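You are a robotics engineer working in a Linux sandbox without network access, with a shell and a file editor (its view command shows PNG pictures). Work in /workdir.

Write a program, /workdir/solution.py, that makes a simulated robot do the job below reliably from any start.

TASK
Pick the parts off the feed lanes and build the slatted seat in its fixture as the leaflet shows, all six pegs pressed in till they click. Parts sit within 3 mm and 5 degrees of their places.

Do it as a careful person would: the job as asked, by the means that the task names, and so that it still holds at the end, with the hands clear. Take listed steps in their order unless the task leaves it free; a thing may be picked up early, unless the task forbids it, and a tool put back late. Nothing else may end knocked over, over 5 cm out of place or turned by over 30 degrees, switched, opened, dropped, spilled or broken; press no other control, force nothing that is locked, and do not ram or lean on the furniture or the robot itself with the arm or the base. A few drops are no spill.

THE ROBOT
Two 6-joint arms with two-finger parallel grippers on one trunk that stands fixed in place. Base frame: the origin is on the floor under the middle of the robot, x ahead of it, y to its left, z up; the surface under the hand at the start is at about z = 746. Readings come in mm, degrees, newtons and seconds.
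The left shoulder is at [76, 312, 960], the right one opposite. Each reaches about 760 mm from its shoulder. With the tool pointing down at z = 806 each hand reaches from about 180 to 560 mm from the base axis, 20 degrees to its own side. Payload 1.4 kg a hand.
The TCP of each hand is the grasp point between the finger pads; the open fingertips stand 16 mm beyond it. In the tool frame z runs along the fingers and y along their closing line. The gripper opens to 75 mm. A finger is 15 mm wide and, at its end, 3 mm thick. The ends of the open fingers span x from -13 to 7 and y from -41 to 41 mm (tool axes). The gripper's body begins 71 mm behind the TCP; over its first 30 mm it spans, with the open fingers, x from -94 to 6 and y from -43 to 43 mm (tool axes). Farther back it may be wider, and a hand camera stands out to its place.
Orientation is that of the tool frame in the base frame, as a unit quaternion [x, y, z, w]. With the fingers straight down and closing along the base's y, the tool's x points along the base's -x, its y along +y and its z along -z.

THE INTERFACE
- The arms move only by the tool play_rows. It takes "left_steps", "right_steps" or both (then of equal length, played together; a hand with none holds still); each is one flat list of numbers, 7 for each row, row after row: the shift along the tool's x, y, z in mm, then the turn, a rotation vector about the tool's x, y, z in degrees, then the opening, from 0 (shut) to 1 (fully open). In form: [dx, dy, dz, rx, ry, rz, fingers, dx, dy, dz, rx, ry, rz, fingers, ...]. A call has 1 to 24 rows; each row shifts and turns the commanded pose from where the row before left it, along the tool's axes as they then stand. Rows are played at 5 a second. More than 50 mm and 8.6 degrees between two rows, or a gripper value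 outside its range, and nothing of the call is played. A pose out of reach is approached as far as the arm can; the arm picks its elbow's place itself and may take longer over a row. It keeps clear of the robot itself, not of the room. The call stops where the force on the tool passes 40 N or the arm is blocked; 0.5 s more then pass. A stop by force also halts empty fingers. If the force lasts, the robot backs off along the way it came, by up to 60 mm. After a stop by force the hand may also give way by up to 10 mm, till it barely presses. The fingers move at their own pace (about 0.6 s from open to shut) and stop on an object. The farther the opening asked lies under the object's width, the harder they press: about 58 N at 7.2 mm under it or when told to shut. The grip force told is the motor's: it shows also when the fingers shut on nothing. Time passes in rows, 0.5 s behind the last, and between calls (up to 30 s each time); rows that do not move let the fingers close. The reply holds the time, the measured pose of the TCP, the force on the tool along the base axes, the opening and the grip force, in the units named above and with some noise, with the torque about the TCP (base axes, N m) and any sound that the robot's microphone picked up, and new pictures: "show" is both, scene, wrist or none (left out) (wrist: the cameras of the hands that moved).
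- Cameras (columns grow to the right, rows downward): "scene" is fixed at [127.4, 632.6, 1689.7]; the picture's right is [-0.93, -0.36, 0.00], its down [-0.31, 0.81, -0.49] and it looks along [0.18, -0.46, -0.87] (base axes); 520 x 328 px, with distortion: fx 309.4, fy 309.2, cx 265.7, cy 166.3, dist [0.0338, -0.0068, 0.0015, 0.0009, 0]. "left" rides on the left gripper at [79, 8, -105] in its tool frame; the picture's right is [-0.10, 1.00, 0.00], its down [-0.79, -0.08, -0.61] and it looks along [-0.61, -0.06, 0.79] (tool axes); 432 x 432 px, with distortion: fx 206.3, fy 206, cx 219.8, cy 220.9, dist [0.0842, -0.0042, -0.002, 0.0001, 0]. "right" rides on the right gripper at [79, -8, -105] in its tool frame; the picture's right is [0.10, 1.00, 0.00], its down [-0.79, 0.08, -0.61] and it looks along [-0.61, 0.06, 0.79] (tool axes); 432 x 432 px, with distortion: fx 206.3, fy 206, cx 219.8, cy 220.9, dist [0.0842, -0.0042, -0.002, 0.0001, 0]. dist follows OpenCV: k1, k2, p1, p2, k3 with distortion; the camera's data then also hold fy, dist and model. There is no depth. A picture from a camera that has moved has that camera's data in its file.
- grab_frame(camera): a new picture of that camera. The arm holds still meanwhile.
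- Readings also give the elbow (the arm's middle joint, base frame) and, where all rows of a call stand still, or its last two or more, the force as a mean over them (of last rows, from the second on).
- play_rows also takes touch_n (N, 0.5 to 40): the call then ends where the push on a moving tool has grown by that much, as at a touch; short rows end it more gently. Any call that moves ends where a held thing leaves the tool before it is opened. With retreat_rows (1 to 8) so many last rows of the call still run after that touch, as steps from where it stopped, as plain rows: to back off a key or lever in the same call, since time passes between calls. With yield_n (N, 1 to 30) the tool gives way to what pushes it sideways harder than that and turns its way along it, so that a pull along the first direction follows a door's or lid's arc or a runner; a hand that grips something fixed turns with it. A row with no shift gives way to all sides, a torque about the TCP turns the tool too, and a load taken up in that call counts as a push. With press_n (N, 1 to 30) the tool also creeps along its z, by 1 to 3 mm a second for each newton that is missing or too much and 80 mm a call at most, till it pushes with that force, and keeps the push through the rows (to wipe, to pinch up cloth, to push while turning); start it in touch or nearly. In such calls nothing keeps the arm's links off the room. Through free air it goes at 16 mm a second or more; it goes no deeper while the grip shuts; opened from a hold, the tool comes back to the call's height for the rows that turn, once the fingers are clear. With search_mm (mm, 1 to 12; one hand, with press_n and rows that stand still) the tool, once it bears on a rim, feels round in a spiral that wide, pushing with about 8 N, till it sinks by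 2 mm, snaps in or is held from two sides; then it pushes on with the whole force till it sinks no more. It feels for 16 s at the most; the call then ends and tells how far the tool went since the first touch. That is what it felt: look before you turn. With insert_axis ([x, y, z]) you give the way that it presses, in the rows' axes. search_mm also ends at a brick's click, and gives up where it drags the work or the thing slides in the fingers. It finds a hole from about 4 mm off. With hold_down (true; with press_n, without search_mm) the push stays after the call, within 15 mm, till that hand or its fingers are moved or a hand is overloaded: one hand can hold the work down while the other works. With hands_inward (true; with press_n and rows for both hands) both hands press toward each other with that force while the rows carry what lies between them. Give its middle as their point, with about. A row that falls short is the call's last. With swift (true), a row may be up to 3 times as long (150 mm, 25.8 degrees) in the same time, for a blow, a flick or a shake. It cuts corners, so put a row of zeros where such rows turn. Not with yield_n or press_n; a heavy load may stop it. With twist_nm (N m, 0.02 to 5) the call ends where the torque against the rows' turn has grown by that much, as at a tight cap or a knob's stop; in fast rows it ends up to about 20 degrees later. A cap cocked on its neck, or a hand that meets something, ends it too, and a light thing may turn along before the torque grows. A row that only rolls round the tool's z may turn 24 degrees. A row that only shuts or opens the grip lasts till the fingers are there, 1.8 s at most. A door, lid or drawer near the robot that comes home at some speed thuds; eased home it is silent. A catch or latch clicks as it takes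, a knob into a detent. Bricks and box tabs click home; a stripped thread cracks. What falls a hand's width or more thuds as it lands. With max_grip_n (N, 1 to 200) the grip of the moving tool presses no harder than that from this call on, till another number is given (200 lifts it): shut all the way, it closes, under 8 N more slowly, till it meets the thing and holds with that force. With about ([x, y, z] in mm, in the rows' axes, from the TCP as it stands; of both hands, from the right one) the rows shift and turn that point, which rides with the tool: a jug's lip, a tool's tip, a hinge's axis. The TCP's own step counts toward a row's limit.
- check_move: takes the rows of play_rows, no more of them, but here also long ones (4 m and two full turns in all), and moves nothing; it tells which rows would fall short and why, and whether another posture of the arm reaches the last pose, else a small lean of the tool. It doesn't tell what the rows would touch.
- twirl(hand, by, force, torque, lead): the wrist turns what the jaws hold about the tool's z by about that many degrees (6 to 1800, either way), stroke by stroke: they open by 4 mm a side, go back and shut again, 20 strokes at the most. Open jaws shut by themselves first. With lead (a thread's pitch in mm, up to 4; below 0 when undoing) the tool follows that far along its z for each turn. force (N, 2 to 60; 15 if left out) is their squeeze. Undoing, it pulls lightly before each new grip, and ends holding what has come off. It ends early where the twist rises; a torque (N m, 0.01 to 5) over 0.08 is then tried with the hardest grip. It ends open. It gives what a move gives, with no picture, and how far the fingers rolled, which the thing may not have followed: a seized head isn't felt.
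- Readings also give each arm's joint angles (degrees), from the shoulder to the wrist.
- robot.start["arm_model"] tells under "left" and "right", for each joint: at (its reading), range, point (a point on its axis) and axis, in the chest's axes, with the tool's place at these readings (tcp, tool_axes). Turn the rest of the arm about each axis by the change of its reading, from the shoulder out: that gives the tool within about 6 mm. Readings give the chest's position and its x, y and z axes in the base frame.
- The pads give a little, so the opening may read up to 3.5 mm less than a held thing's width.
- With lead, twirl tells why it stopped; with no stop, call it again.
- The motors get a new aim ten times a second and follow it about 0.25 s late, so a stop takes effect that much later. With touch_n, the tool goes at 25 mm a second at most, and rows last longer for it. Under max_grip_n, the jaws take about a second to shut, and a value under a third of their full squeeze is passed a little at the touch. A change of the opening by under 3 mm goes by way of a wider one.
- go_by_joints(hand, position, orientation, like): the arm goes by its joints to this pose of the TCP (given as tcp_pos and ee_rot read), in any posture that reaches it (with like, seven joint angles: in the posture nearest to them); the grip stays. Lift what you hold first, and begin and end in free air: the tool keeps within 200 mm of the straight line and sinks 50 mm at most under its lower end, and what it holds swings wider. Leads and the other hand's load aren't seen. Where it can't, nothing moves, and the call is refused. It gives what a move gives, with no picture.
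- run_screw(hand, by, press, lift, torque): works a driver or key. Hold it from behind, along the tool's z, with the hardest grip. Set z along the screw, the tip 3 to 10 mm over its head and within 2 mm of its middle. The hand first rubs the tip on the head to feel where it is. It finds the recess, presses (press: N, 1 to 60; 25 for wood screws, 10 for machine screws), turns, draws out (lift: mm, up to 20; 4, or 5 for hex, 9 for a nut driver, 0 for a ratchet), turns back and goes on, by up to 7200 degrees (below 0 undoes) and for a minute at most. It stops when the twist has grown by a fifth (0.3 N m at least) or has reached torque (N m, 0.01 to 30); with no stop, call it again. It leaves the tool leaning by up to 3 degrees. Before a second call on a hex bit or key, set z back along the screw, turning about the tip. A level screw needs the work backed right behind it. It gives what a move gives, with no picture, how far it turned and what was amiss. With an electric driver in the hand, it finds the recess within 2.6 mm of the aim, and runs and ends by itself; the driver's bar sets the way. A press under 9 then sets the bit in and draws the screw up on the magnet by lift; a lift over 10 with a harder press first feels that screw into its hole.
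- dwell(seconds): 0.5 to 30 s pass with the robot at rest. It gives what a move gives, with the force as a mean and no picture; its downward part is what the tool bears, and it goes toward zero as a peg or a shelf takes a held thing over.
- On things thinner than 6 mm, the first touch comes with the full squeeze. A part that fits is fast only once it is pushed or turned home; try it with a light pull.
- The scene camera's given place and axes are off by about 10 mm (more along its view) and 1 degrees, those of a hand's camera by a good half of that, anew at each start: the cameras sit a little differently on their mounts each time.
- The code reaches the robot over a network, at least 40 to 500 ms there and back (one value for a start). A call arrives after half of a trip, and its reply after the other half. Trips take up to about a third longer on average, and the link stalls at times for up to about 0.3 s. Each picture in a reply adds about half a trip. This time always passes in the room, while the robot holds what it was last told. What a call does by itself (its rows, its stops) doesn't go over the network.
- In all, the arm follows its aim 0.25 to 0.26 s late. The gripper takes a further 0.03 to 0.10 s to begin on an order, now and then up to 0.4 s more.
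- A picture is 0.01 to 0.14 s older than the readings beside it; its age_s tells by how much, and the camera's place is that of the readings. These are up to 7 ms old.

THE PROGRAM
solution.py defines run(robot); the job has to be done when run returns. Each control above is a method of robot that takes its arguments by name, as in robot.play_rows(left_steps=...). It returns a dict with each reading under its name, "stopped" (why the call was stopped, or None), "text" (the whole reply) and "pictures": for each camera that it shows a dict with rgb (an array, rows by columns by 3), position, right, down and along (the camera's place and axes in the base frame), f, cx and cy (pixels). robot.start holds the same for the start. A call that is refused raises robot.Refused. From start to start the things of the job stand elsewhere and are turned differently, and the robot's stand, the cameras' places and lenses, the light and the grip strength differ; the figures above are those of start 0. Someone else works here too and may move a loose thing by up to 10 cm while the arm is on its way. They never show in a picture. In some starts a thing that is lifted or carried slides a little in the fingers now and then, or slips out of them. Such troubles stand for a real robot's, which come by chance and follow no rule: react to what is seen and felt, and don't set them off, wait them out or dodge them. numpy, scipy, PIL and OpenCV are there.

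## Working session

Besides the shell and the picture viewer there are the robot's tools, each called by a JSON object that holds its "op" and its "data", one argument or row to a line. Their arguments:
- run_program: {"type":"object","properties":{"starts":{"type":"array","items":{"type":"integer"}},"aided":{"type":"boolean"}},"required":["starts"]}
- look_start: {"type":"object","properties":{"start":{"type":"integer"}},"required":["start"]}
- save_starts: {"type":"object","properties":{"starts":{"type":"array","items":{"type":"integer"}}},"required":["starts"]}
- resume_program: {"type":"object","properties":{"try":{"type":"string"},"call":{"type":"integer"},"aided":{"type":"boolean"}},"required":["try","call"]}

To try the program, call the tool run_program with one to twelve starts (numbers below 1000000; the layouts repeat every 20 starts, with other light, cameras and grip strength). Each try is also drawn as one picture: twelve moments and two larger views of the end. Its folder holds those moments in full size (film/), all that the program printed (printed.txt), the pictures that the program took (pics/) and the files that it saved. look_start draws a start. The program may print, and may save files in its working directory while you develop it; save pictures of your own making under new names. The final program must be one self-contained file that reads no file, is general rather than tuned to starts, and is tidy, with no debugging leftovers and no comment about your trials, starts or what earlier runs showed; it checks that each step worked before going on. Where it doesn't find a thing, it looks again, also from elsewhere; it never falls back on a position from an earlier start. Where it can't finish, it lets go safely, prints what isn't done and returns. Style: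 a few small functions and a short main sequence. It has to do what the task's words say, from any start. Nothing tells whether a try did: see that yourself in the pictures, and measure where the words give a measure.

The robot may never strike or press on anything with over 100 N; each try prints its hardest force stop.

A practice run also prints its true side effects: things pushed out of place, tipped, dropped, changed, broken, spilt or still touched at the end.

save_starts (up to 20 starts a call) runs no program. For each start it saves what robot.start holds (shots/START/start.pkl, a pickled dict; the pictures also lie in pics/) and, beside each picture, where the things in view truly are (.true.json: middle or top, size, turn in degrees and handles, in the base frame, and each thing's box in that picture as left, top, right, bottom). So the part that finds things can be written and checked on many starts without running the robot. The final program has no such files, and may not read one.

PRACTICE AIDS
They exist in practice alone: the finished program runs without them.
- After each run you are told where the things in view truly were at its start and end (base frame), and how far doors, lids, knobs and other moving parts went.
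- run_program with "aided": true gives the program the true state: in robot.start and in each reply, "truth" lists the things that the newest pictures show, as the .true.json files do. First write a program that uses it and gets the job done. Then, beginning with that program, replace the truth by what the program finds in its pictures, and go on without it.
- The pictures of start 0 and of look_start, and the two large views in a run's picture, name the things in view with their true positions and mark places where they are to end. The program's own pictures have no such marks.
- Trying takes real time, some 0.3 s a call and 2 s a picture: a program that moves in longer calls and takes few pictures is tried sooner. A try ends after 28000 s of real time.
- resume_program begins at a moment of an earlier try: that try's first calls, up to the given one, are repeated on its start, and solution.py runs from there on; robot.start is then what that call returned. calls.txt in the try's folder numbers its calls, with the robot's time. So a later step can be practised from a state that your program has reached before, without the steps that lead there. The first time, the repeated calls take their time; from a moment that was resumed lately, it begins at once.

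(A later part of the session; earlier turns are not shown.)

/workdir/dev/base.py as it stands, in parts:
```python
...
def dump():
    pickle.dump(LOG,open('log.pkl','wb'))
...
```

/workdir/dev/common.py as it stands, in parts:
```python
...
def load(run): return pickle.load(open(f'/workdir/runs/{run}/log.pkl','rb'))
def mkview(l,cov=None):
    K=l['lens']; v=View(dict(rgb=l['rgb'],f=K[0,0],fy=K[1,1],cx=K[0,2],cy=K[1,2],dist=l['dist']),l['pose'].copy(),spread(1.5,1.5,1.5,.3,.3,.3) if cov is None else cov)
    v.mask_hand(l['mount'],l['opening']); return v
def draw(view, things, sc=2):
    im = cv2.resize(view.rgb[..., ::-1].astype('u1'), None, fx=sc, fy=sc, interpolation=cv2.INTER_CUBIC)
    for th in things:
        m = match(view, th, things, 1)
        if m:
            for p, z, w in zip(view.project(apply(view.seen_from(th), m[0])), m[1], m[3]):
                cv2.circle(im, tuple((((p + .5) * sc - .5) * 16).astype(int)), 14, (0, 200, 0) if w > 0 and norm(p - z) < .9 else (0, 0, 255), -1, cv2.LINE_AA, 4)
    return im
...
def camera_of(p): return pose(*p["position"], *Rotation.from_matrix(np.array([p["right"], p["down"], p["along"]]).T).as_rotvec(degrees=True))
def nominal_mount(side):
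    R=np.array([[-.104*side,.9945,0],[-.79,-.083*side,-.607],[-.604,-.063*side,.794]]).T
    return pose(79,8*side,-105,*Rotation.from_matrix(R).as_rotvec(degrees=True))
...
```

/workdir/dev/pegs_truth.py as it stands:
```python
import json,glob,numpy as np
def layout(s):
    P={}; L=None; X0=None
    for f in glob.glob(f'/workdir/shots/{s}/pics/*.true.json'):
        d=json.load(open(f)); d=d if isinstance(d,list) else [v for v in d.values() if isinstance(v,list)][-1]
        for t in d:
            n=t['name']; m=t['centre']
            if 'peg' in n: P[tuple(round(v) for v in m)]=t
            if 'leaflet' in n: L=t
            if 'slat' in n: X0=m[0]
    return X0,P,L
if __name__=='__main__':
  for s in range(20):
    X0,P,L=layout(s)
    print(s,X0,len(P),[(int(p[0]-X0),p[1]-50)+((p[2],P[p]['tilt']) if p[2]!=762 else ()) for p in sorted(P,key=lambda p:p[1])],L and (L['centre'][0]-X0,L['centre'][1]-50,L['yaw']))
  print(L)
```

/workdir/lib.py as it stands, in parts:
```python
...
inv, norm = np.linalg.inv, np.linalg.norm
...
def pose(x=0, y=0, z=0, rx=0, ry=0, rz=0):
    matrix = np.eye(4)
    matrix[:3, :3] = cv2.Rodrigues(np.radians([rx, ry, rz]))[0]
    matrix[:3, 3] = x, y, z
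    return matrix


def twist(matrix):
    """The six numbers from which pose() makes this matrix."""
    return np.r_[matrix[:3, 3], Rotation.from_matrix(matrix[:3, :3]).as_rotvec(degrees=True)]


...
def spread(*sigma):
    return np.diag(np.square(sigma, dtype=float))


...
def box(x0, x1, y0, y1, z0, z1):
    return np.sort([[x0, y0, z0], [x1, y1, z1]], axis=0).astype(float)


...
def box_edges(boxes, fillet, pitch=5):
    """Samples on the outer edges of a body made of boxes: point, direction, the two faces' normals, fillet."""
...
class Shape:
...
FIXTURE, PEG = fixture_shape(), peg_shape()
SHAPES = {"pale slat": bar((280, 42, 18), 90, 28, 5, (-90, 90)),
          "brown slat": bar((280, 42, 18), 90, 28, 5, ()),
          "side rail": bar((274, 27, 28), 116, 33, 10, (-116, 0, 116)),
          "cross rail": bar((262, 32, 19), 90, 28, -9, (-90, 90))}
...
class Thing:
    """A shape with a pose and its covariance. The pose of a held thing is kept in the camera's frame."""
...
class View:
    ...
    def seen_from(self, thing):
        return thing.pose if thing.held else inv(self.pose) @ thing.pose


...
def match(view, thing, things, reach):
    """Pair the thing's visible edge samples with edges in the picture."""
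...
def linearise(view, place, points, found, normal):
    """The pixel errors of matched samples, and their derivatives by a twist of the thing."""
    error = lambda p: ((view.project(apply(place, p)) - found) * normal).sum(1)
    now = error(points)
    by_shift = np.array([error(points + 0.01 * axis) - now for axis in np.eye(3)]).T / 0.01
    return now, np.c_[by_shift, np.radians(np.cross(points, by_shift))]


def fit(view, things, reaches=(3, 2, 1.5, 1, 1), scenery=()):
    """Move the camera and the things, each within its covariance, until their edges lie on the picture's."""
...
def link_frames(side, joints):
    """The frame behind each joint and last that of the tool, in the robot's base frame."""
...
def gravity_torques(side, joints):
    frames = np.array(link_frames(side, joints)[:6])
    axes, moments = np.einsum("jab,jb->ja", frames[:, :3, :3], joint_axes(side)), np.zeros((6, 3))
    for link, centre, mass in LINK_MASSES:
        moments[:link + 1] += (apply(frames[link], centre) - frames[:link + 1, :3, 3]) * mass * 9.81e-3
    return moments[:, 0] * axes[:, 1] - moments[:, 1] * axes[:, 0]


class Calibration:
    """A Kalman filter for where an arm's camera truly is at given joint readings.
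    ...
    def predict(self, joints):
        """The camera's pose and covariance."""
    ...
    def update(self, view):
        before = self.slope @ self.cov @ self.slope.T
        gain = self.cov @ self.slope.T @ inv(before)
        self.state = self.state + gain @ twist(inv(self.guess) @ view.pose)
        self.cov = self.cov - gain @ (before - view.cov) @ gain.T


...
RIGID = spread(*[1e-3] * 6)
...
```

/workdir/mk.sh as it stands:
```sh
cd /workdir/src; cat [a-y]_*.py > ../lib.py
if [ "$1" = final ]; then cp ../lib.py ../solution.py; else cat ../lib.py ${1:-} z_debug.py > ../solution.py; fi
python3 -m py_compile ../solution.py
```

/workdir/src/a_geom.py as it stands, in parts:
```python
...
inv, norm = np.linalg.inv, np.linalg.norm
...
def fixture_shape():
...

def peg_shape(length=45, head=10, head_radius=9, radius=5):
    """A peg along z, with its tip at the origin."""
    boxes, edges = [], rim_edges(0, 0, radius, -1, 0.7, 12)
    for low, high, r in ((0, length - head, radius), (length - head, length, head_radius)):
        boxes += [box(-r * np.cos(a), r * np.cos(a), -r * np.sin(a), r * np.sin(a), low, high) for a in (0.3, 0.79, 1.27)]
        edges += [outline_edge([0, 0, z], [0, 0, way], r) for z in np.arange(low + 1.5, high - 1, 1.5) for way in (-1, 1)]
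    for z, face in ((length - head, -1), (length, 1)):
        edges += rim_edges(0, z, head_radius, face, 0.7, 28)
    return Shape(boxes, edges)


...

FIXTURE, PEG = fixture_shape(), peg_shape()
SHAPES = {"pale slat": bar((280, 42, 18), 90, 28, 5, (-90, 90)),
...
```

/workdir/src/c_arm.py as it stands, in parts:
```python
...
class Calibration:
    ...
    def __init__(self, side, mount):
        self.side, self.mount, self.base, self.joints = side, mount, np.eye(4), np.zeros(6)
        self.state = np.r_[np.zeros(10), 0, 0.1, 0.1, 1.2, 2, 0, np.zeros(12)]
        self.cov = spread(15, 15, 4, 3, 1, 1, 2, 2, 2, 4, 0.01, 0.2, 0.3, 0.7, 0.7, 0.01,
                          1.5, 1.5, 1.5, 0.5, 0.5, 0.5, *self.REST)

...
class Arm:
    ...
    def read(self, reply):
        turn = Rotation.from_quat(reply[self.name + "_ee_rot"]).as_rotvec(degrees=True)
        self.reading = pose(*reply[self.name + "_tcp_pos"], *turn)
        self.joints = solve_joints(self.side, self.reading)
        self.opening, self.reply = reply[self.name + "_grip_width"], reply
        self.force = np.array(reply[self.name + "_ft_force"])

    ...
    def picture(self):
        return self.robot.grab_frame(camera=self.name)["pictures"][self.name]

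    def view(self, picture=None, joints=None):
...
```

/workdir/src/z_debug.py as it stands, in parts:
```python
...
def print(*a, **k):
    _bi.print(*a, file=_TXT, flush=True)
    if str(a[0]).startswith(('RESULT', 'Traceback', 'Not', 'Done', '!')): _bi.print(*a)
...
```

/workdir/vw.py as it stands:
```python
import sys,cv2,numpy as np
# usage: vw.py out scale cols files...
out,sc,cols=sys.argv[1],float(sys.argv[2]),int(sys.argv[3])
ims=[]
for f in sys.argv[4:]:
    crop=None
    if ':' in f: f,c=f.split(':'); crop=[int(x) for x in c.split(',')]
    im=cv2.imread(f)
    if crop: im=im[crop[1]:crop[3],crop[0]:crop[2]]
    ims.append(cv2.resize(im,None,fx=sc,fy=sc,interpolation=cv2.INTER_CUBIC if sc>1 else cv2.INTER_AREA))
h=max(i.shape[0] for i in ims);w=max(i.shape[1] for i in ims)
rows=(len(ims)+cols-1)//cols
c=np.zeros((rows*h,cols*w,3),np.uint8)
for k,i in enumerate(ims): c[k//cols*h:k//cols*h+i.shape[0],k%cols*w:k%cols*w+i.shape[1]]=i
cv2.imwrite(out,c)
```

View /workdir/v/a.png

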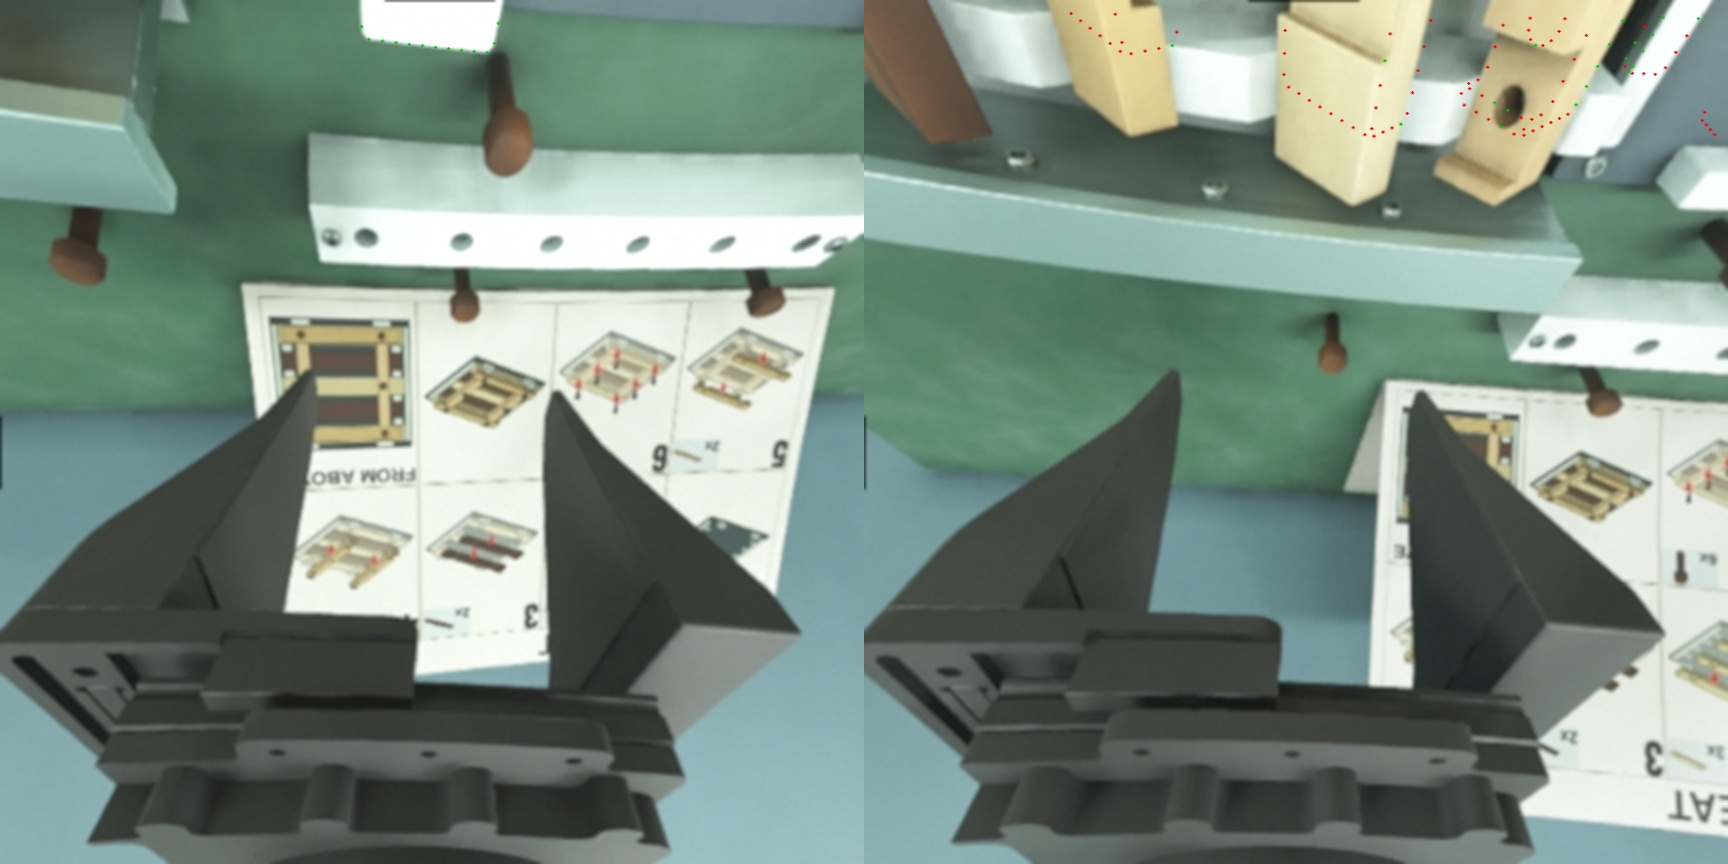

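```bash
cd /workdir; python3 - <<'EOF'
import sys,glob; sys.path.insert(0,'dev')
from common import *
for run in ('012_start7','012_start11','012_start3'):
  L=load(run); fs=sorted(glob.glob(f'runs/{run}/pics/*_right.png'))[2:]
  for l,f in zip(L[:6],fs):
    p=json.load(open(f[:-4]+'.json')); cam=camera_of(p)
    tool=link_frames(-1,l['joints'])[-1]
    print(run,l['n'],l['joints'],twist(inv(tool@nominal_mount(-1))@cam),p['age_s'])
EOF
```

```text
012_start7 1 [39.99 51.44 41.35 85.19 89.91 40.11] [ 0.53 -0.54  1.38 -0.44 -0.24  0.26] 0.03
012_start7 2 [44.74 60.07 30.08 84.25 90.51 -1.23] [-0.03 -0.26  1.13 -0.33 -0.34  0.22] 0.037
012_start7 3 [ 9.41 18.86 89.91 71.69 77.38  8.44] [ 0.09 -0.28  1.34 -0.44 -0.24  0.41] 0.037
012_start7 4 [-7.57 18.58 90.85 71.52 74.82 -7.35] [ 0.26 -0.41  1.74 -0.45 -0.27  0.27] 0.045
012_start7 5 [26.84 56.75 44.75 41.33 98.13 19.01] [ 0.88 -0.87  1.05 -0.55 -0.42  0.34] 0.038
012_start7 6 [10.14 60.7  29.28 66.24 94.43  4.64] [ 1.25 -3.78  0.44  0.59 -0.15  0.29] 0.035
012_start11 1 [39.   50.76 42.53 84.83 90.05 39.12] [ 0.93 -1.    0.42 -0.34 -0.26  0.19] 0.037
012_start11 2 [42.56 57.97 33.09 86.06 90.29  5.68] [ 0.77 -0.19  0.99 -0.32 -0.28  0.27] 0.028
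012_start11 3 [ 7.26 20.35 89.86 68.27 75.71  6.64] [ 1.08 -0.8   0.51 -0.4  -0.31  0.29] 0.026
012_start11 4 [-8.69 20.33 89.   71.74 74.92 -8.95] [ 0.48 -0.97  0.76 -0.5  -0.34  0.27] 0.024
012_start11 5 [26.93 57.09 41.5  45.08 98.87 24.62] [ 0.93 -1.31 -0.08 -0.38 -0.28  0.19] 0.04
012_start11 6 [ 9.79 62.41 27.85 67.21 94.69  8.27] [ 0.49 -0.91  0.24 -0.32 -0.29  0.26] 0.034
012_start3 1 [48.1  24.86 85.6  68.33 89.98 47.88] [-0.1  -0.46  1.21 -0.27 -0.22  0.32] 0.039
012_start3 2 [ 56.11  38.66  71.62  68.24  90.26 -18.53] [-0.45 -1.08  0.72 -0.33 -0.12  0.37] 0.035
012_start3 3 [  7.65  -5.31 119.56  63.19  74.91   7.18] [-0.49 -0.3   1.24 -0.29 -0.25  0.26] 0.042
012_start3 4 [-15.79  -3.19 117.32  69.11  75.37 -16.09] [-0.51  0.02  1.1  -0.25 -0.22  0.29] 0.036
012_start3 5 [30.19 51.3  47.72 64.4  97.78 29.98] [-0.08 -0.57  1.71 -0.35 -0.11  0.28] 0.027
012_start3 6 [10.2  33.84 79.74 48.33 91.59  9.94] [-0.71 -0.48  0.97 -0.23 -0.24  0.29] 0.02
```

```bash
cd /workdir; cat > dev/t2.py <<'EOF'
from common import *
def things_of(l):
    S={**SHAPES,'fixture':FIXTURE}
    return [Thing(k,S[k],p.copy(),RIGID if k=='fixture' else spread(1,1,1,.3,.3,.3),h) for k,p,h,s in l['things']]
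if __name__=='__main__':
  l=load('012_start7')[5]; best=[]
  for dx in (-10,-6,-3,0,3,6,10):
    v=mkview(l,spread(8,8,8,3,3,3)); v.pose=l['guess']@pose(rx=dx); th=things_of(l)
    fit(v,th,(10,8,6,4,3,2,1.5,1,1))
    print(dx,twist(inv(l['guess'])@v.pose),[(round(t.support,2),t.samples) for t in th if t.samples>5])
EOF
cd dev; python3 t2.py; cd ..; python3 vw.py v/a.png 1 4 runs/012_start7/pics/0{18,20}_right.png runs/012_start11/pics/0{18,20}_right.png
```

```text
-10 [  0.   0.   0. -10.  -0.  -0.] []
-6 [-0.16  1.55 10.54 -2.18 -2.44  1.53] [(np.float64(0.67), 15), (np.float64(0.42), 19)]
-3 [ 0.51  0.39  1.63 -4.25  1.53 -3.65] [(np.float64(0.39), 9), (np.float64(0.22), 16), (np.float64(0.21), 29)]
0 [ 1.06 -9.12  3.11  1.18 -2.53  3.05] [(np.float64(0.37), 19), (np.float64(0.37), 21), (np.float64(0.29), 7), (np.float64(0.2), 30), (np.float64(0.2), 46)]
3 [ 1.13 -9.39 -3.03  2.67  0.62  0.08] [(np.float64(0.73), 51), (np.float64(0.99), 23), (np.float64(0.38), 8), (np.float64(0.87), 46), (np.float64(0.52), 63)]
6 [  0.93 -10.09  -3.79   2.6    0.5    0.29] [(np.float64(0.72), 52), (np.float64(0.99), 23), (np.float64(0.38), 8), (np.float64(0.87), 46), (np.float64(0.89), 67)]
10 [  1.61 -18.55 -14.6    2.53  -2.32   3.51] [(np.float64(0.56), 55), (np.float64(0.17), 49), (np.float64(0.39), 17), (np.float64(0.26), 64), (np.float64(0.13), 74)]
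```

View /workdir/v/a.png

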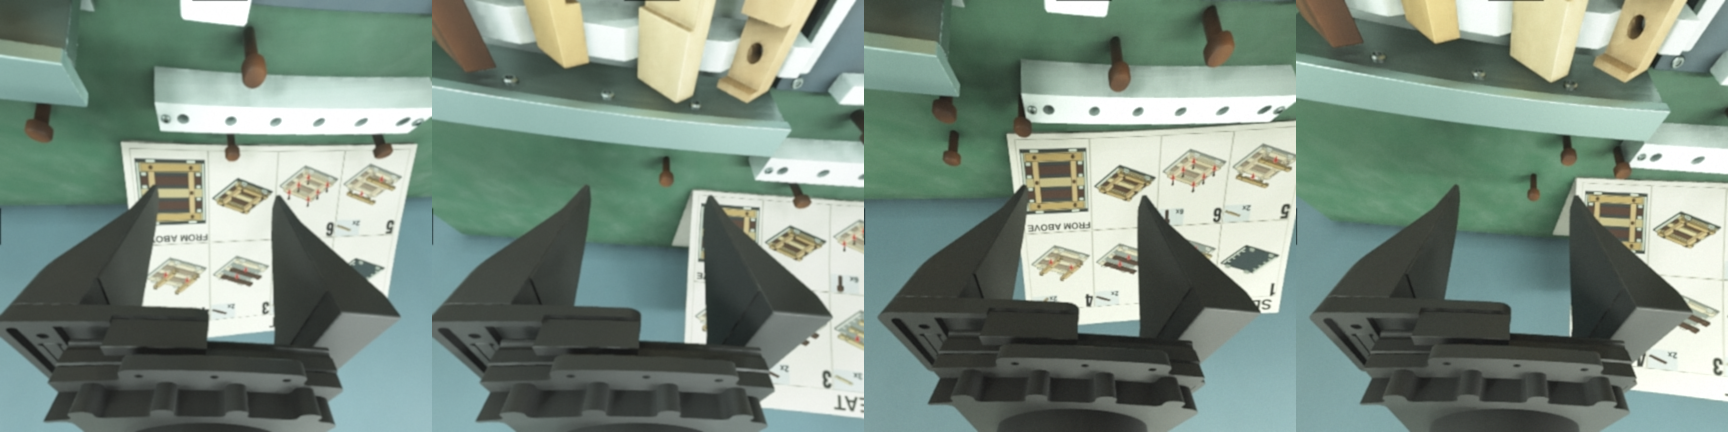

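```bash
cd /workdir; cat > dev/furn.py <<'EOF'
from common import *
from t2 import things_of
import glob
B=np.array([box(203,236,-138,135,-10,29),box(146,171,-440,-165,-10,65),box(146,171,162,525,-10,65)])
views=[]
for r in sorted(glob.glob('/workdir/runs/012_*')):
    L=load(r.split('/')[-1])
    for l in L:
        if l['n'] in (4,5,6,9,10,11,12) and not ('start7' in r and l['n']==6): views.append(l)
def mk(B): return [Thing('f',Shape([b],box_edges(b[None],1.0,6)),np.eye(4),RIGID) for b in B]
for it,reach in enumerate((5,4,3,3,2,2,1.5,1.5,1.5,1,1,1)):
    F=mk(B); H=np.zeros((3,6,6)); g=np.zeros((3,6)); sup=[[],[],[]]
    for l in views:
        v=mkview(l,l['cov']); th=things_of(l)
        for t in th: t.cov=RIGID
        if it>3: fit(v,F,(reach,reach),scenery=th)
        for k,f in enumerate(F):
            m=match(v,f,th+F,reach)
            if not m: continue
            sup[k].append(f.support)
            e,s=linearise(v,v.seen_from(f),*m[:3]); w=m[3]/(1+(2*e/reach)**2)
            J=np.concatenate([s[:,:3]*(abs(m[0]-B[k][i])<1.2) for i in (0,1)],1)
            H[k]+=J.T@(J*w[:,None]); g[k]+=J.T@(w*e)
    for k in range(3):
        d=-np.linalg.solve(H[k]+np.eye(6)*5,g[k]).reshape(2,3); B[k]+=d*1.5
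    print(it,[b.T.ravel().round(1).tolist() for b in B],[round(np.mean(s),2) for s in sup])
F=mk(B); ims=[]
for l in views[1:3]+views[5:7]+views[8:10]:
    v=mkview(l,l['cov']); th=things_of(l); fit(v,F+th); ims.append(draw(v,F+th,1.5))
cv2.imwrite('/workdir/v/a.png',np.vstack([np.hstack(ims[:3]),np.hstack(ims[3:])]))
EOF
cd dev; python3 furn.py
```

```text
0 [[204.4, 237.6, -134.8, 135.8, -11.4, 27.2], [144.3, 175.6, -440.0, -166.2, -7.4, 65.8], [145.2, 172.0, 164.8, 523.4, -6.2, 70.9]] [np.float64(0.81), np.float64(0.07), np.float64(0.1)]
1 [[204.1, 237.3, -135.7, 135.5, -11.2, 27.5], [143.8, 173.5, -440.0, -166.1, -6.1, 66.6], [145.5, 169.4, 166.0, 524.7, -5.2, 71.5]] [np.float64(0.89), np.float64(0.25), np.float64(0.32)]
2 [[204.2, 237.4, -135.5, 135.6, -11.2, 27.5], [143.5, 173.6, -440.0, -166.2, -5.4, 67.1], [145.8, 170.3, 166.3, 525.8, -3.9, 71.2]] [np.float64(0.92), np.float64(0.39), np.float64(0.48)]
3 [[204.1, 237.3, -135.5, 135.6, -11.2, 27.5], [143.2, 173.1, -440.0, -166.2, -4.7, 67.6], [146.0, 170.5, 166.3, 526.9, -2.3, 70.8]] [np.float64(0.92), np.float64(0.41), np.float64(0.52)]
4 [[204.0, 237.3, -135.5, 135.5, -11.0, 27.5], [142.9, 172.7, -440.0, -166.1, -3.9, 68.2], [146.2, 170.9, 166.3, 527.6, -1.4, 70.5]] [np.float64(0.94), np.float64(0.5), np.float64(0.61)]
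5 [[204.0, 237.2, -135.5, 135.5, -11.0, 27.6], [142.6, 172.1, -440.0, -165.9, -3.0, 69.1], [146.3, 171.0, 166.3, 528.3, -1.1, 70.3]] [np.float64(0.95), np.float64(0.56), np.float64(0.65)]
6 [[204.0, 237.2, -135.5, 135.5, -11.0, 27.6], [142.2, 171.5, -440.0, -165.7, -2.1, 69.9], [146.4, 171.1, 166.4, 528.7, -0.9, 70.2]] [np.float64(0.95), np.float64(0.59), np.float64(0.65)]
7 [[204.0, 237.2, -135.6, 135.4, -11.0, 27.6], [141.9, 171.0, -440.0, -165.5, -1.2, 70.7], [146.4, 171.2, 166.4, 529.1, -0.8, 70.2]] [np.float64(0.95), np.float64(0.62), np.float64(0.65)]
8 [[204.0, 237.2, -135.6, 135.4, -11.0, 27.6], [141.7, 170.7, -440.0, -165.6, -0.7, 71.0], [146.4, 171.2, 166.4, 529.5, -0.8, 70.2]] [np.float64(0.95), np.float64(0.63), np.float64(0.65)]
9 [[204.0, 237.2, -135.6, 135.5, -11.0, 27.6], [141.6, 170.6, -440.0, -165.7, -0.4, 71.2], [146.5, 171.2, 166.5, 529.7, -0.8, 70.2]] [np.float64(0.95), np.float64(0.62), np.float64(0.64)]
10 [[204.0, 237.2, -135.6, 135.5, -11.0, 27.6], [141.5, 170.4, -440.0, -165.8, -0.1, 71.4], [146.5, 171.2, 166.5, 530.0, -0.8, 70.3]] [np.float64(0.95), np.float64(0.62), np.float64(0.65)]
11 [[204.0, 237.2, -135.6, 135.5, -11.0, 27.6], [141.4, 170.3, -440.0, -165.9, 0.3, 71.6], [146.5, 171.2, 166.6, 530.2, -0.7, 70.3]] [np.float64(0.95), np.float64(0.62), np.float64(0.64)]
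```

View /workdir/v/a.png

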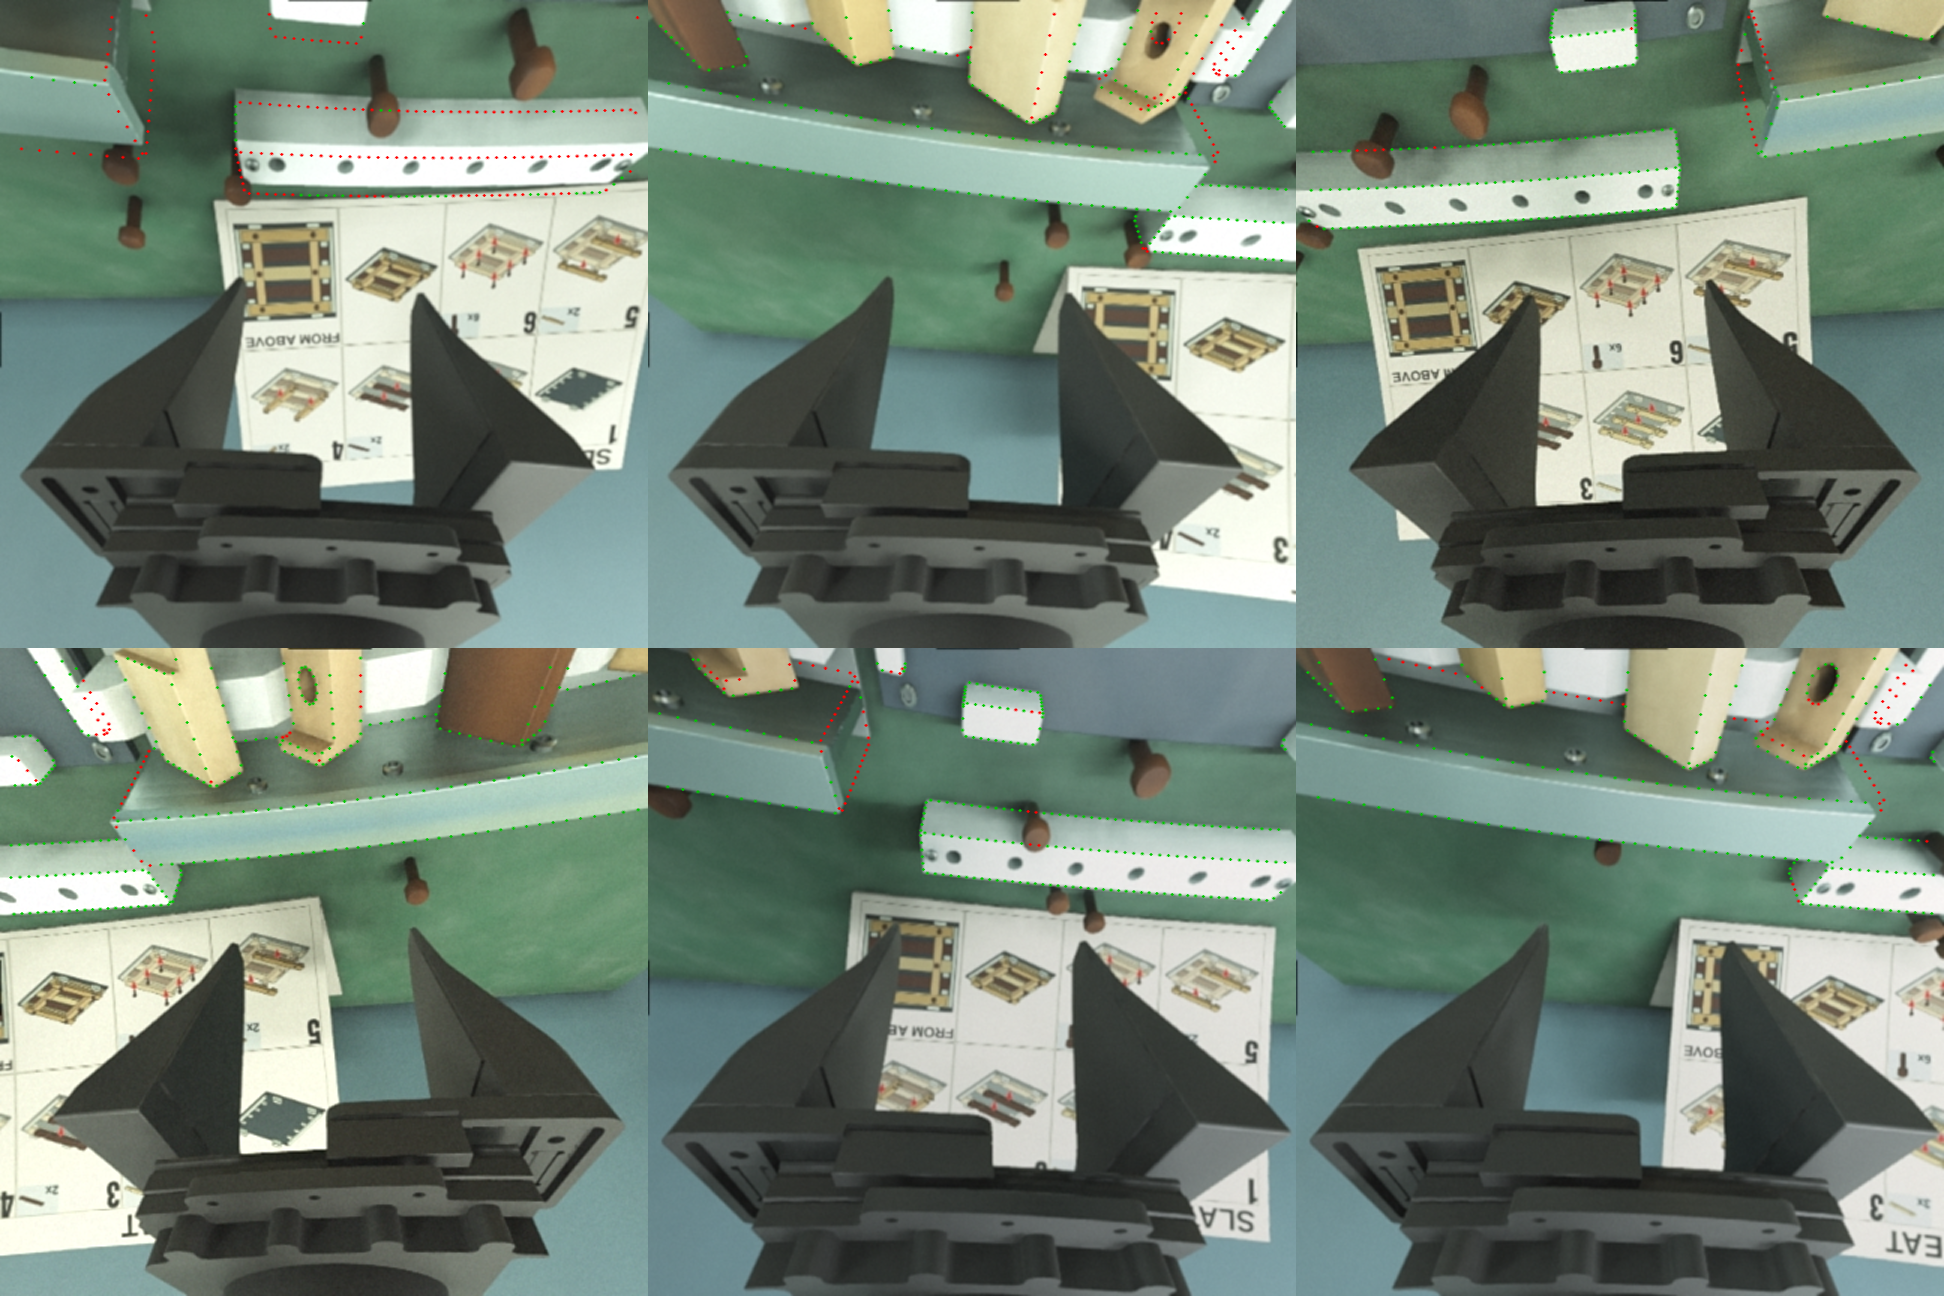

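```bash
cd /workdir; cat > dev/rep.py <<'EOF'
from common import *
from t2 import things_of
import glob
B=np.array([box(204,237.2,-135.5,135.5,-11,27.6),box(146,171,-440,-167,0,70.3),box(146,171,167,530,0,70.3)])
F=[Thing('f',Shape(B,box_edges(B,1.0,6)),np.eye(4),RIGID)]
out=[]
for r in sorted(glob.glob('/workdir/runs/012_*')):
    fs=glob.glob(r+'/state*.pkl')
    if not fs: continue
    st=pickle.load(open(fs[0],'rb')); L=load(r.split('/')[-1])
    for a in st['arms']:
        c=Calibration(a['cal']['side'],a['cal']['mount']); c.base=a['cal']['base']
        for k,l in enumerate([l for l in L if l['arm']==a['name']]):
            g,cov=c.predict(l['joints']); res=[]
            for d in ((0,) if k<4 else (-4,-2,0,2,4)):
                v=mkview(l,spread(5,5,5,2,2,2)); v.pose=l['pose']@pose(rx=d); th=things_of(l)+F
                for t in th: t.cov=RIGID
                fit(v,th,(4,3,2,1.5,1,1)); res.append((sum(t.support*t.samples for t in th)/(20+sum(t.samples for t in th)),v))
            s,v=max(res,key=lambda x:x[0])
            out.append((r[-7:],a['name'],c.base,c.mount,l['joints'],v.pose,v.cov))
            if k>=4: print(r[-7:],a['name'],l['joints'].round(),round(s,2),twist(inv(g)@v.pose).round(1),np.sqrt(np.diag(cov)).round(1),gravity_torques(c.side,l['joints'])[1:4])
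            # fuse
            R=inv(inv(v.cov)-inv(spread(5,5,5,2,2,2))+1e-6*np.eye(6)); K=cov@inv(cov+R)
            v.pose=g@pose(*K@twist(inv(g)@v.pose)); v.cov=cov-K@cov; c.update(v)
        print('   state',c.state[4:16])
pickle.dump(out,open('/workdir/dev/rep.pkl','wb'))
EOF
cd dev; python3 rep.py
```

```text
start11 right [27. 57. 41. 45. 99. 25.] 0.8 [-1.5  2.6  1.1 -1.1  0.2  0.2] [1.6 2.1 2.2 0.7 0.3 0.4] [12.01  5.51  0.83]
start11 right [10. 62. 28. 67. 95.  8.] 0.76 [ 0.9  0.1 -1.9 -0.1  0.1  0.2] [1.2 1.3 1.4 0.3 0.3 0.3] [11.92  5.06  0.51]
   state [-0.01  0.26  0.04  2.42 -1.   -0.02 -0.    0.03 -0.16  0.84  1.58  0.  ]
start11 left [17. 59. 34. 60. 97. 17.] 0.81 [ 1.2  2.3  1.1 -0.8  0.  -0. ] [1.6 2.1 2.  0.6 0.3 0.3] [11.89  5.22  0.61]
start11 left [-1. 62. 31. 68. 90. -1.] 0.81 [-1.7  1.3 -0.4 -0.3 -0.1 -0.2] [1.2 1.3 1.2 0.3 0.3 0.3] [11.85  5.04  0.45]
   state [-0.01 -0.01 -0.06  0.51 -0.82 -0.93 -0.   -0.    0.02  0.69  2.08  0.  ]
start16 right [30. 53. 45. 66. 98. 27.] 0.84 [ 1.8  2.8 -0.6 -0.5 -0.1  0.2] [1.7 1.7 1.6 0.4 0.3 0.3] [11.22  5.03  0.35]
start16 right [10. 35. 79. 49. 92.  8.] 0.79 [ 1.3  0.7 -0.7 -0.1  0.2  0. ] [1.3 1.2 1.3 0.3 0.3 0.3] [9.49 5.07 0.39]
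   state [ 0.89 -0.61  0.3  -1.61  2.36  2.33 -0.    0.05 -0.06  0.92  1.43  0.  ]
start16 left [20. 36. 75. 49. 97. 22.] 0.81 [ 0.1  0.7 -0.1 -0.6  0.2  0. ] [1.5 1.8 1.8 0.5 0.3 0.3] [9.71 5.17 0.46]
start16 left [-3. 31. 85. 44. 89.  0.] 0.73 [-1.1 -0.4 -0.7 -0.5  0.   0. ] [1.3 1.2 1.2 0.3 0.3 0.3] [9.07 5.1  0.45]
   state [ 0.02 -0.33  0.22  0.29  0.25 -3.05 -0.    0.03  0.04  0.84  2.02 -0.  ]
_start2 right [30. 51. 48. 64. 99. 30.] 0.83 [ 1.2  2.4 -0.7 -0.6 -0.1  0.4] [1.6 1.7 1.6 0.4 0.3 0.3] [11.11  5.07  0.38]
_start2 right [10. 34. 80. 48. 92. 10.] 0.81 [ 1.   0.6 -0.9 -0.3  0.2  0.1] [1.2 1.2 1.3 0.3 0.3 0.3] [9.41 5.08 0.4 ]
   state [ 0.37 -0.2   0.01 -0.89  1.57 -0.31 -0.    0.05 -0.12  0.79  1.5   0.  ]
_start2 left [21. 37. 72. 52. 99. 19.] 0.85 [ 1.1  3.1 -0.7 -0.8  0.2  0.1] [1.5 1.8 1.7 0.5 0.3 0.3] [9.83 5.14 0.42]
_start2 left [-1. 31. 84. 45. 90. -2.] 0.82 [-1.1  0.9 -1.  -0.4 -0.3 -0.2] [1.3 1.2 1.2 0.3 0.3 0.3] [9.13 5.09 0.43]
   state [-0.01 -0.26  0.75 -0.49 -0.98  0.57  0.    0.01 -0.09  0.78  2.35  0.  ]
_start3 right [30. 51. 48. 64. 98. 30.] 0.86 [ 0.5  3.4 -0.6 -0.8  0.1  0.3] [1.7 1.7 1.6 0.4 0.3 0.3] [11.11  5.06  0.37]
_start3 right [10. 34. 80. 48. 92. 10.] 0.78 [ 0.7  1.2 -1.5 -0.   0.2  0.2] [1.2 1.2 1.3 0.3 0.3 0.3] [9.4  5.09 0.4 ]
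   state [ 0.68 -0.28  0.55 -1.02  2.26 -0.2  -0.    0.04 -0.11  0.92  1.36  0.  ]
_start3 left [21. 34. 78. 46. 96. 16.] 0.86 [ 0.2  2.3 -0.7 -0.7  0.3 -0. ] [1.5 1.7 1.8 0.5 0.3 0.3] [9.53 5.22 0.52]
_start3 left [-3. 28. 88. 41. 87. -6.] 0.82 [-1.8 -0.4 -0.4 -0.5 -0.2  0. ] [1.3 1.2 1.3 0.3 0.3 0.3] [8.8  5.17 0.52]
   state [ 0.32 -0.42  1.11  2.09  1.48  3.86 -0.    0.01  0.05  0.73  2.07  0.  ]
_start4 right [ 32.  50.  51.  60. 101.  28.] 0.84 [ 0.8  0.9 -0.1 -0.5 -0.1  0.2] [1.6 1.6 1.6 0.4 0.3 0.3] [11.03  5.14  0.43]
_start4 right [12. 31. 84. 44. 94.  9.] 0.8 [ 1.2  0.  -0.2 -0.2  0.2 -0.1] [1.2 1.3 1.3 0.3 0.3 0.3] [9.15 5.15 0.48]
   state [ 0.02 -0.26  0.2   1.23 -0.31  1.69  0.    0.04  0.    0.93  1.57  0.  ]
_start4 left [20. 38. 72. 52. 97. 18.] 0.83 [ 1.   3.6 -0.5 -0.7  0.2  0.1] [1.6 2.  1.8 0.5 0.3 0.3] [9.88 5.13 0.41]
_start4 left [-3. 32. 83. 47. 88. -3.] 0.82 [-1.3  0.8 -0.8 -0.3 -0.3 -0.2] [1.3 1.2 1.2 0.3 0.3 0.3] [9.17 5.08 0.41]
   state [ 0.23 -0.37  0.28 -0.91  1.26  1.06  0.    0.02 -0.08  0.91  2.4   0.  ]
_start7 right [27. 57. 45. 41. 98. 19.] 0.8 [-0.2  1.4 -0.1 -0.9  0.1  0.3] [1.6 2.2 2.2 0.6 0.3 0.4] [12.03  5.55  0.84]
_start7 right [10. 61. 29. 66. 94.  5.] 0.44 [ 2.7  4.8  9.2  0.6 -1.  -0.9] [1.2 1.3 1.4 0.3 0.3 0.3] [11.84  5.08  0.54]
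   state [ 0.2  -0.97  2.15  0.17 -0.91  5.31 -0.    0.09  0.18  0.23  0.82 -0.  ]
_start7 left [16. 60. 35. 59. 95. 15.] 0.84 [ 2.2 -1.2  0.7 -0.8  0.2 -0.1] [1.6 2.3 2.1 0.6 0.3 0.3] [11.94  5.24  0.6 ]
_start7 left [-2. 61. 32. 66. 88. -2.] 0.77 [-3.  -0.8 -0.9 -0.3 -0.1  0. ] [1.2 1.3 1.2 0.3 0.3 0.3] [11.85  5.08  0.47]
   state [ 0.09 -0.53 -1.02 -1.28  1.1   0.34  0.    0.03 -0.02  0.62  2.    0.  ]
_start8 right [ 31.  54.  44.  68. 101.  32.] 0.82 [ 0.8  0.7 -0.5 -0.5 -0.2  0.2] [1.6 1.7 1.6 0.4 0.3 0.3] [11.25  5.    0.33]
_start8 right [11. 35. 78. 50. 95. 13.] 0.85 [ 1.1  0.7 -0.6 -0.2  0.2  0. ] [1.2 1.2 1.3 0.3 0.3 0.3] [9.54 5.06 0.38]
   state [ 0.06 -0.63 -0.2  -1.9  -0.85 -2.19 -0.    0.04 -0.04  1.01  1.62  0.  ]
_start8 left [20. 35. 76. 48. 96. 18.] 0.84 [-0.7  1.1  0.6 -0.6  0.   0. ] [1.5 1.7 1.7 0.5 0.3 0.3] [9.65 5.17 0.47]
_start8 left [-3. 30. 85. 44. 87. -3.] 0.81 [-0.9  0.1 -0.4 -0.2 -0.1 -0. ] [1.3 1.2 1.2 0.3 0.3 0.3] [9.02 5.12 0.46]
   state [ 0.3  -0.3   0.57  0.64  1.84  0.9  -0.    0.02  0.02  0.76  2.14  0.  ]
```

```bash
cd /workdir; python3 - <<'EOF'
import re
a=open('src/a_geom.py').read()
a=a.replace('''def peg_shape(length=45, head=10, head_radius=9, radius=5):''','''def stand_shape():
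    """The peg rack behind the fixture and the end walls of the feed lanes."""
    boxes = np.array([box(204, 237.2, -135.5, 135.5, -11, 27.6),
                      box(146.5, 171.2, -440, -168, -11, 70.3), box(146.5, 171.2, 168, 530, -11, 70.3)])
    return Shape(boxes, [edge for edge in box_edges(boxes, 1, 8) if edge[0][0] > 200 or edge[0][2] > 69])


def leaflet_shape():
    """The leaflet's front page, with x up the page and z out of it, and the room behind it."""
    page = box_edges(box(0, 297, -210, 210, -0.3, 0)[None], 0, 8)
    return Shape([box(0, 297, -210, 210, -150, -0.3)], page, bright=True)


def peg_shape(length=45, head=10, head_radius=9, radius=4.8):''')
a=a.replace("FIXTURE, PEG = fixture_shape(), peg_shape()","FIXTURE, STAND, LEAFLET, PEG = fixture_shape(), stand_shape(), leaflet_shape(), peg_shape()")
open('src/a_geom.py','w').write(a)
c=open('src/c_arm.py').read()
c=c.replace("0, 0.1, 0.1, 1.2, 2, 0, np.zeros(12)]","0, 0.03, 0, 0.85, 1.8, 0, np.zeros(12)]").replace("0.01, 0.2, 0.3, 0.7, 0.7, 0.01,","0.01, 0.12, 0.2, 0.4, 0.6, 0.01,")
c=c.replace('''        return self.robot.grab_frame(camera=self.name)["pictures"][self.name]
''','''        """A picture taken once the arm is at rest."""
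        for _ in range(4):
            before = self.reading
            self.read(self.robot.grab_frame(camera=self.name))
            if norm((self.reading - before)[:3, 3]) < 0.8:
                break
        return self.reply["pictures"][self.name]
''')
open('src/c_arm.py','w').write(c)
EOF
sh mk.sh; cat > dev/pv.py <<'EOF'
# peg views of the 012 runs, registered
from common import *
from t2 import things_of
import glob
from pegs_truth import layout
out=[]
for r in sorted(glob.glob('/workdir/runs/012_*')):
    s=int(r.split('start')[1]); L=load(r.split('/')[-1])
    for l in L:
        if l['n'] in (5,6,11,12) and not (s==7 and l['n']==6):
            v=mkview(l,spread(2,2,2,.6,.4,.4)); v.pose=l['guess']; th=things_of(l)+[Thing('stand',STAND,np.eye(4),RIGID)]
            fit(v,th,(5,4,3,2,1.5,1,1)); print(s,l['n'],round(th[-1].support,2),th[-1].samples,end='; ')
            l['pose'],l['cov']=v.pose,v.cov; l['s']=s; out.append(l)
pickle.dump(out,open('/workdir/dev/pv.pkl','wb'))
ims=[]
for l in out[::3]:
    im=cv2.GaussianBlur(l['rgb'].astype('f4'),(0,0),.6); r,g,b=im.transpose(2,0,1)
    br=(r-g)/(r+g+20)
    ims.append(np.vstack([l['rgb'][:300,:,::-1],cv2.applyColorMap(np.clip(br*600+40,0,255).astype('u1'),cv2.COLORMAP_TURBO)[:300]]))
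cv2.imwrite('/workdir/v/a.png',np.vstack([np.hstack(ims[:4]),np.hstack(ims[4:8])]))
EOF
cd dev; python3 pv.py
```

```text
11 5 0.96 123; 11 6 0.93 107; 11 11 0.95 127; 11 12 0.96 112; 16 5 0.98 130; 16 6 0.91 103; 16 11 0.96 143; 16 12 0.94 119; 2 5 1.0 135; 2 6 0.89 109; 2 11 0.98 141; 2 12 0.95 117; 3 5 0.99 131; 3 6 0.93 110; 3 11 0.99 143; 3 12 0.96 118; 4 5 1.0 137; 4 6 0.96 109; 4 11 0.99 138; 4 12 0.96 115; 7 5 0.96 120; 7 11 0.95 135; 7 12 0.95 116; 8 5 0.99 138; 8 6 0.95 109; 8 11 0.98 145; 8 12 0.94 119; 
```

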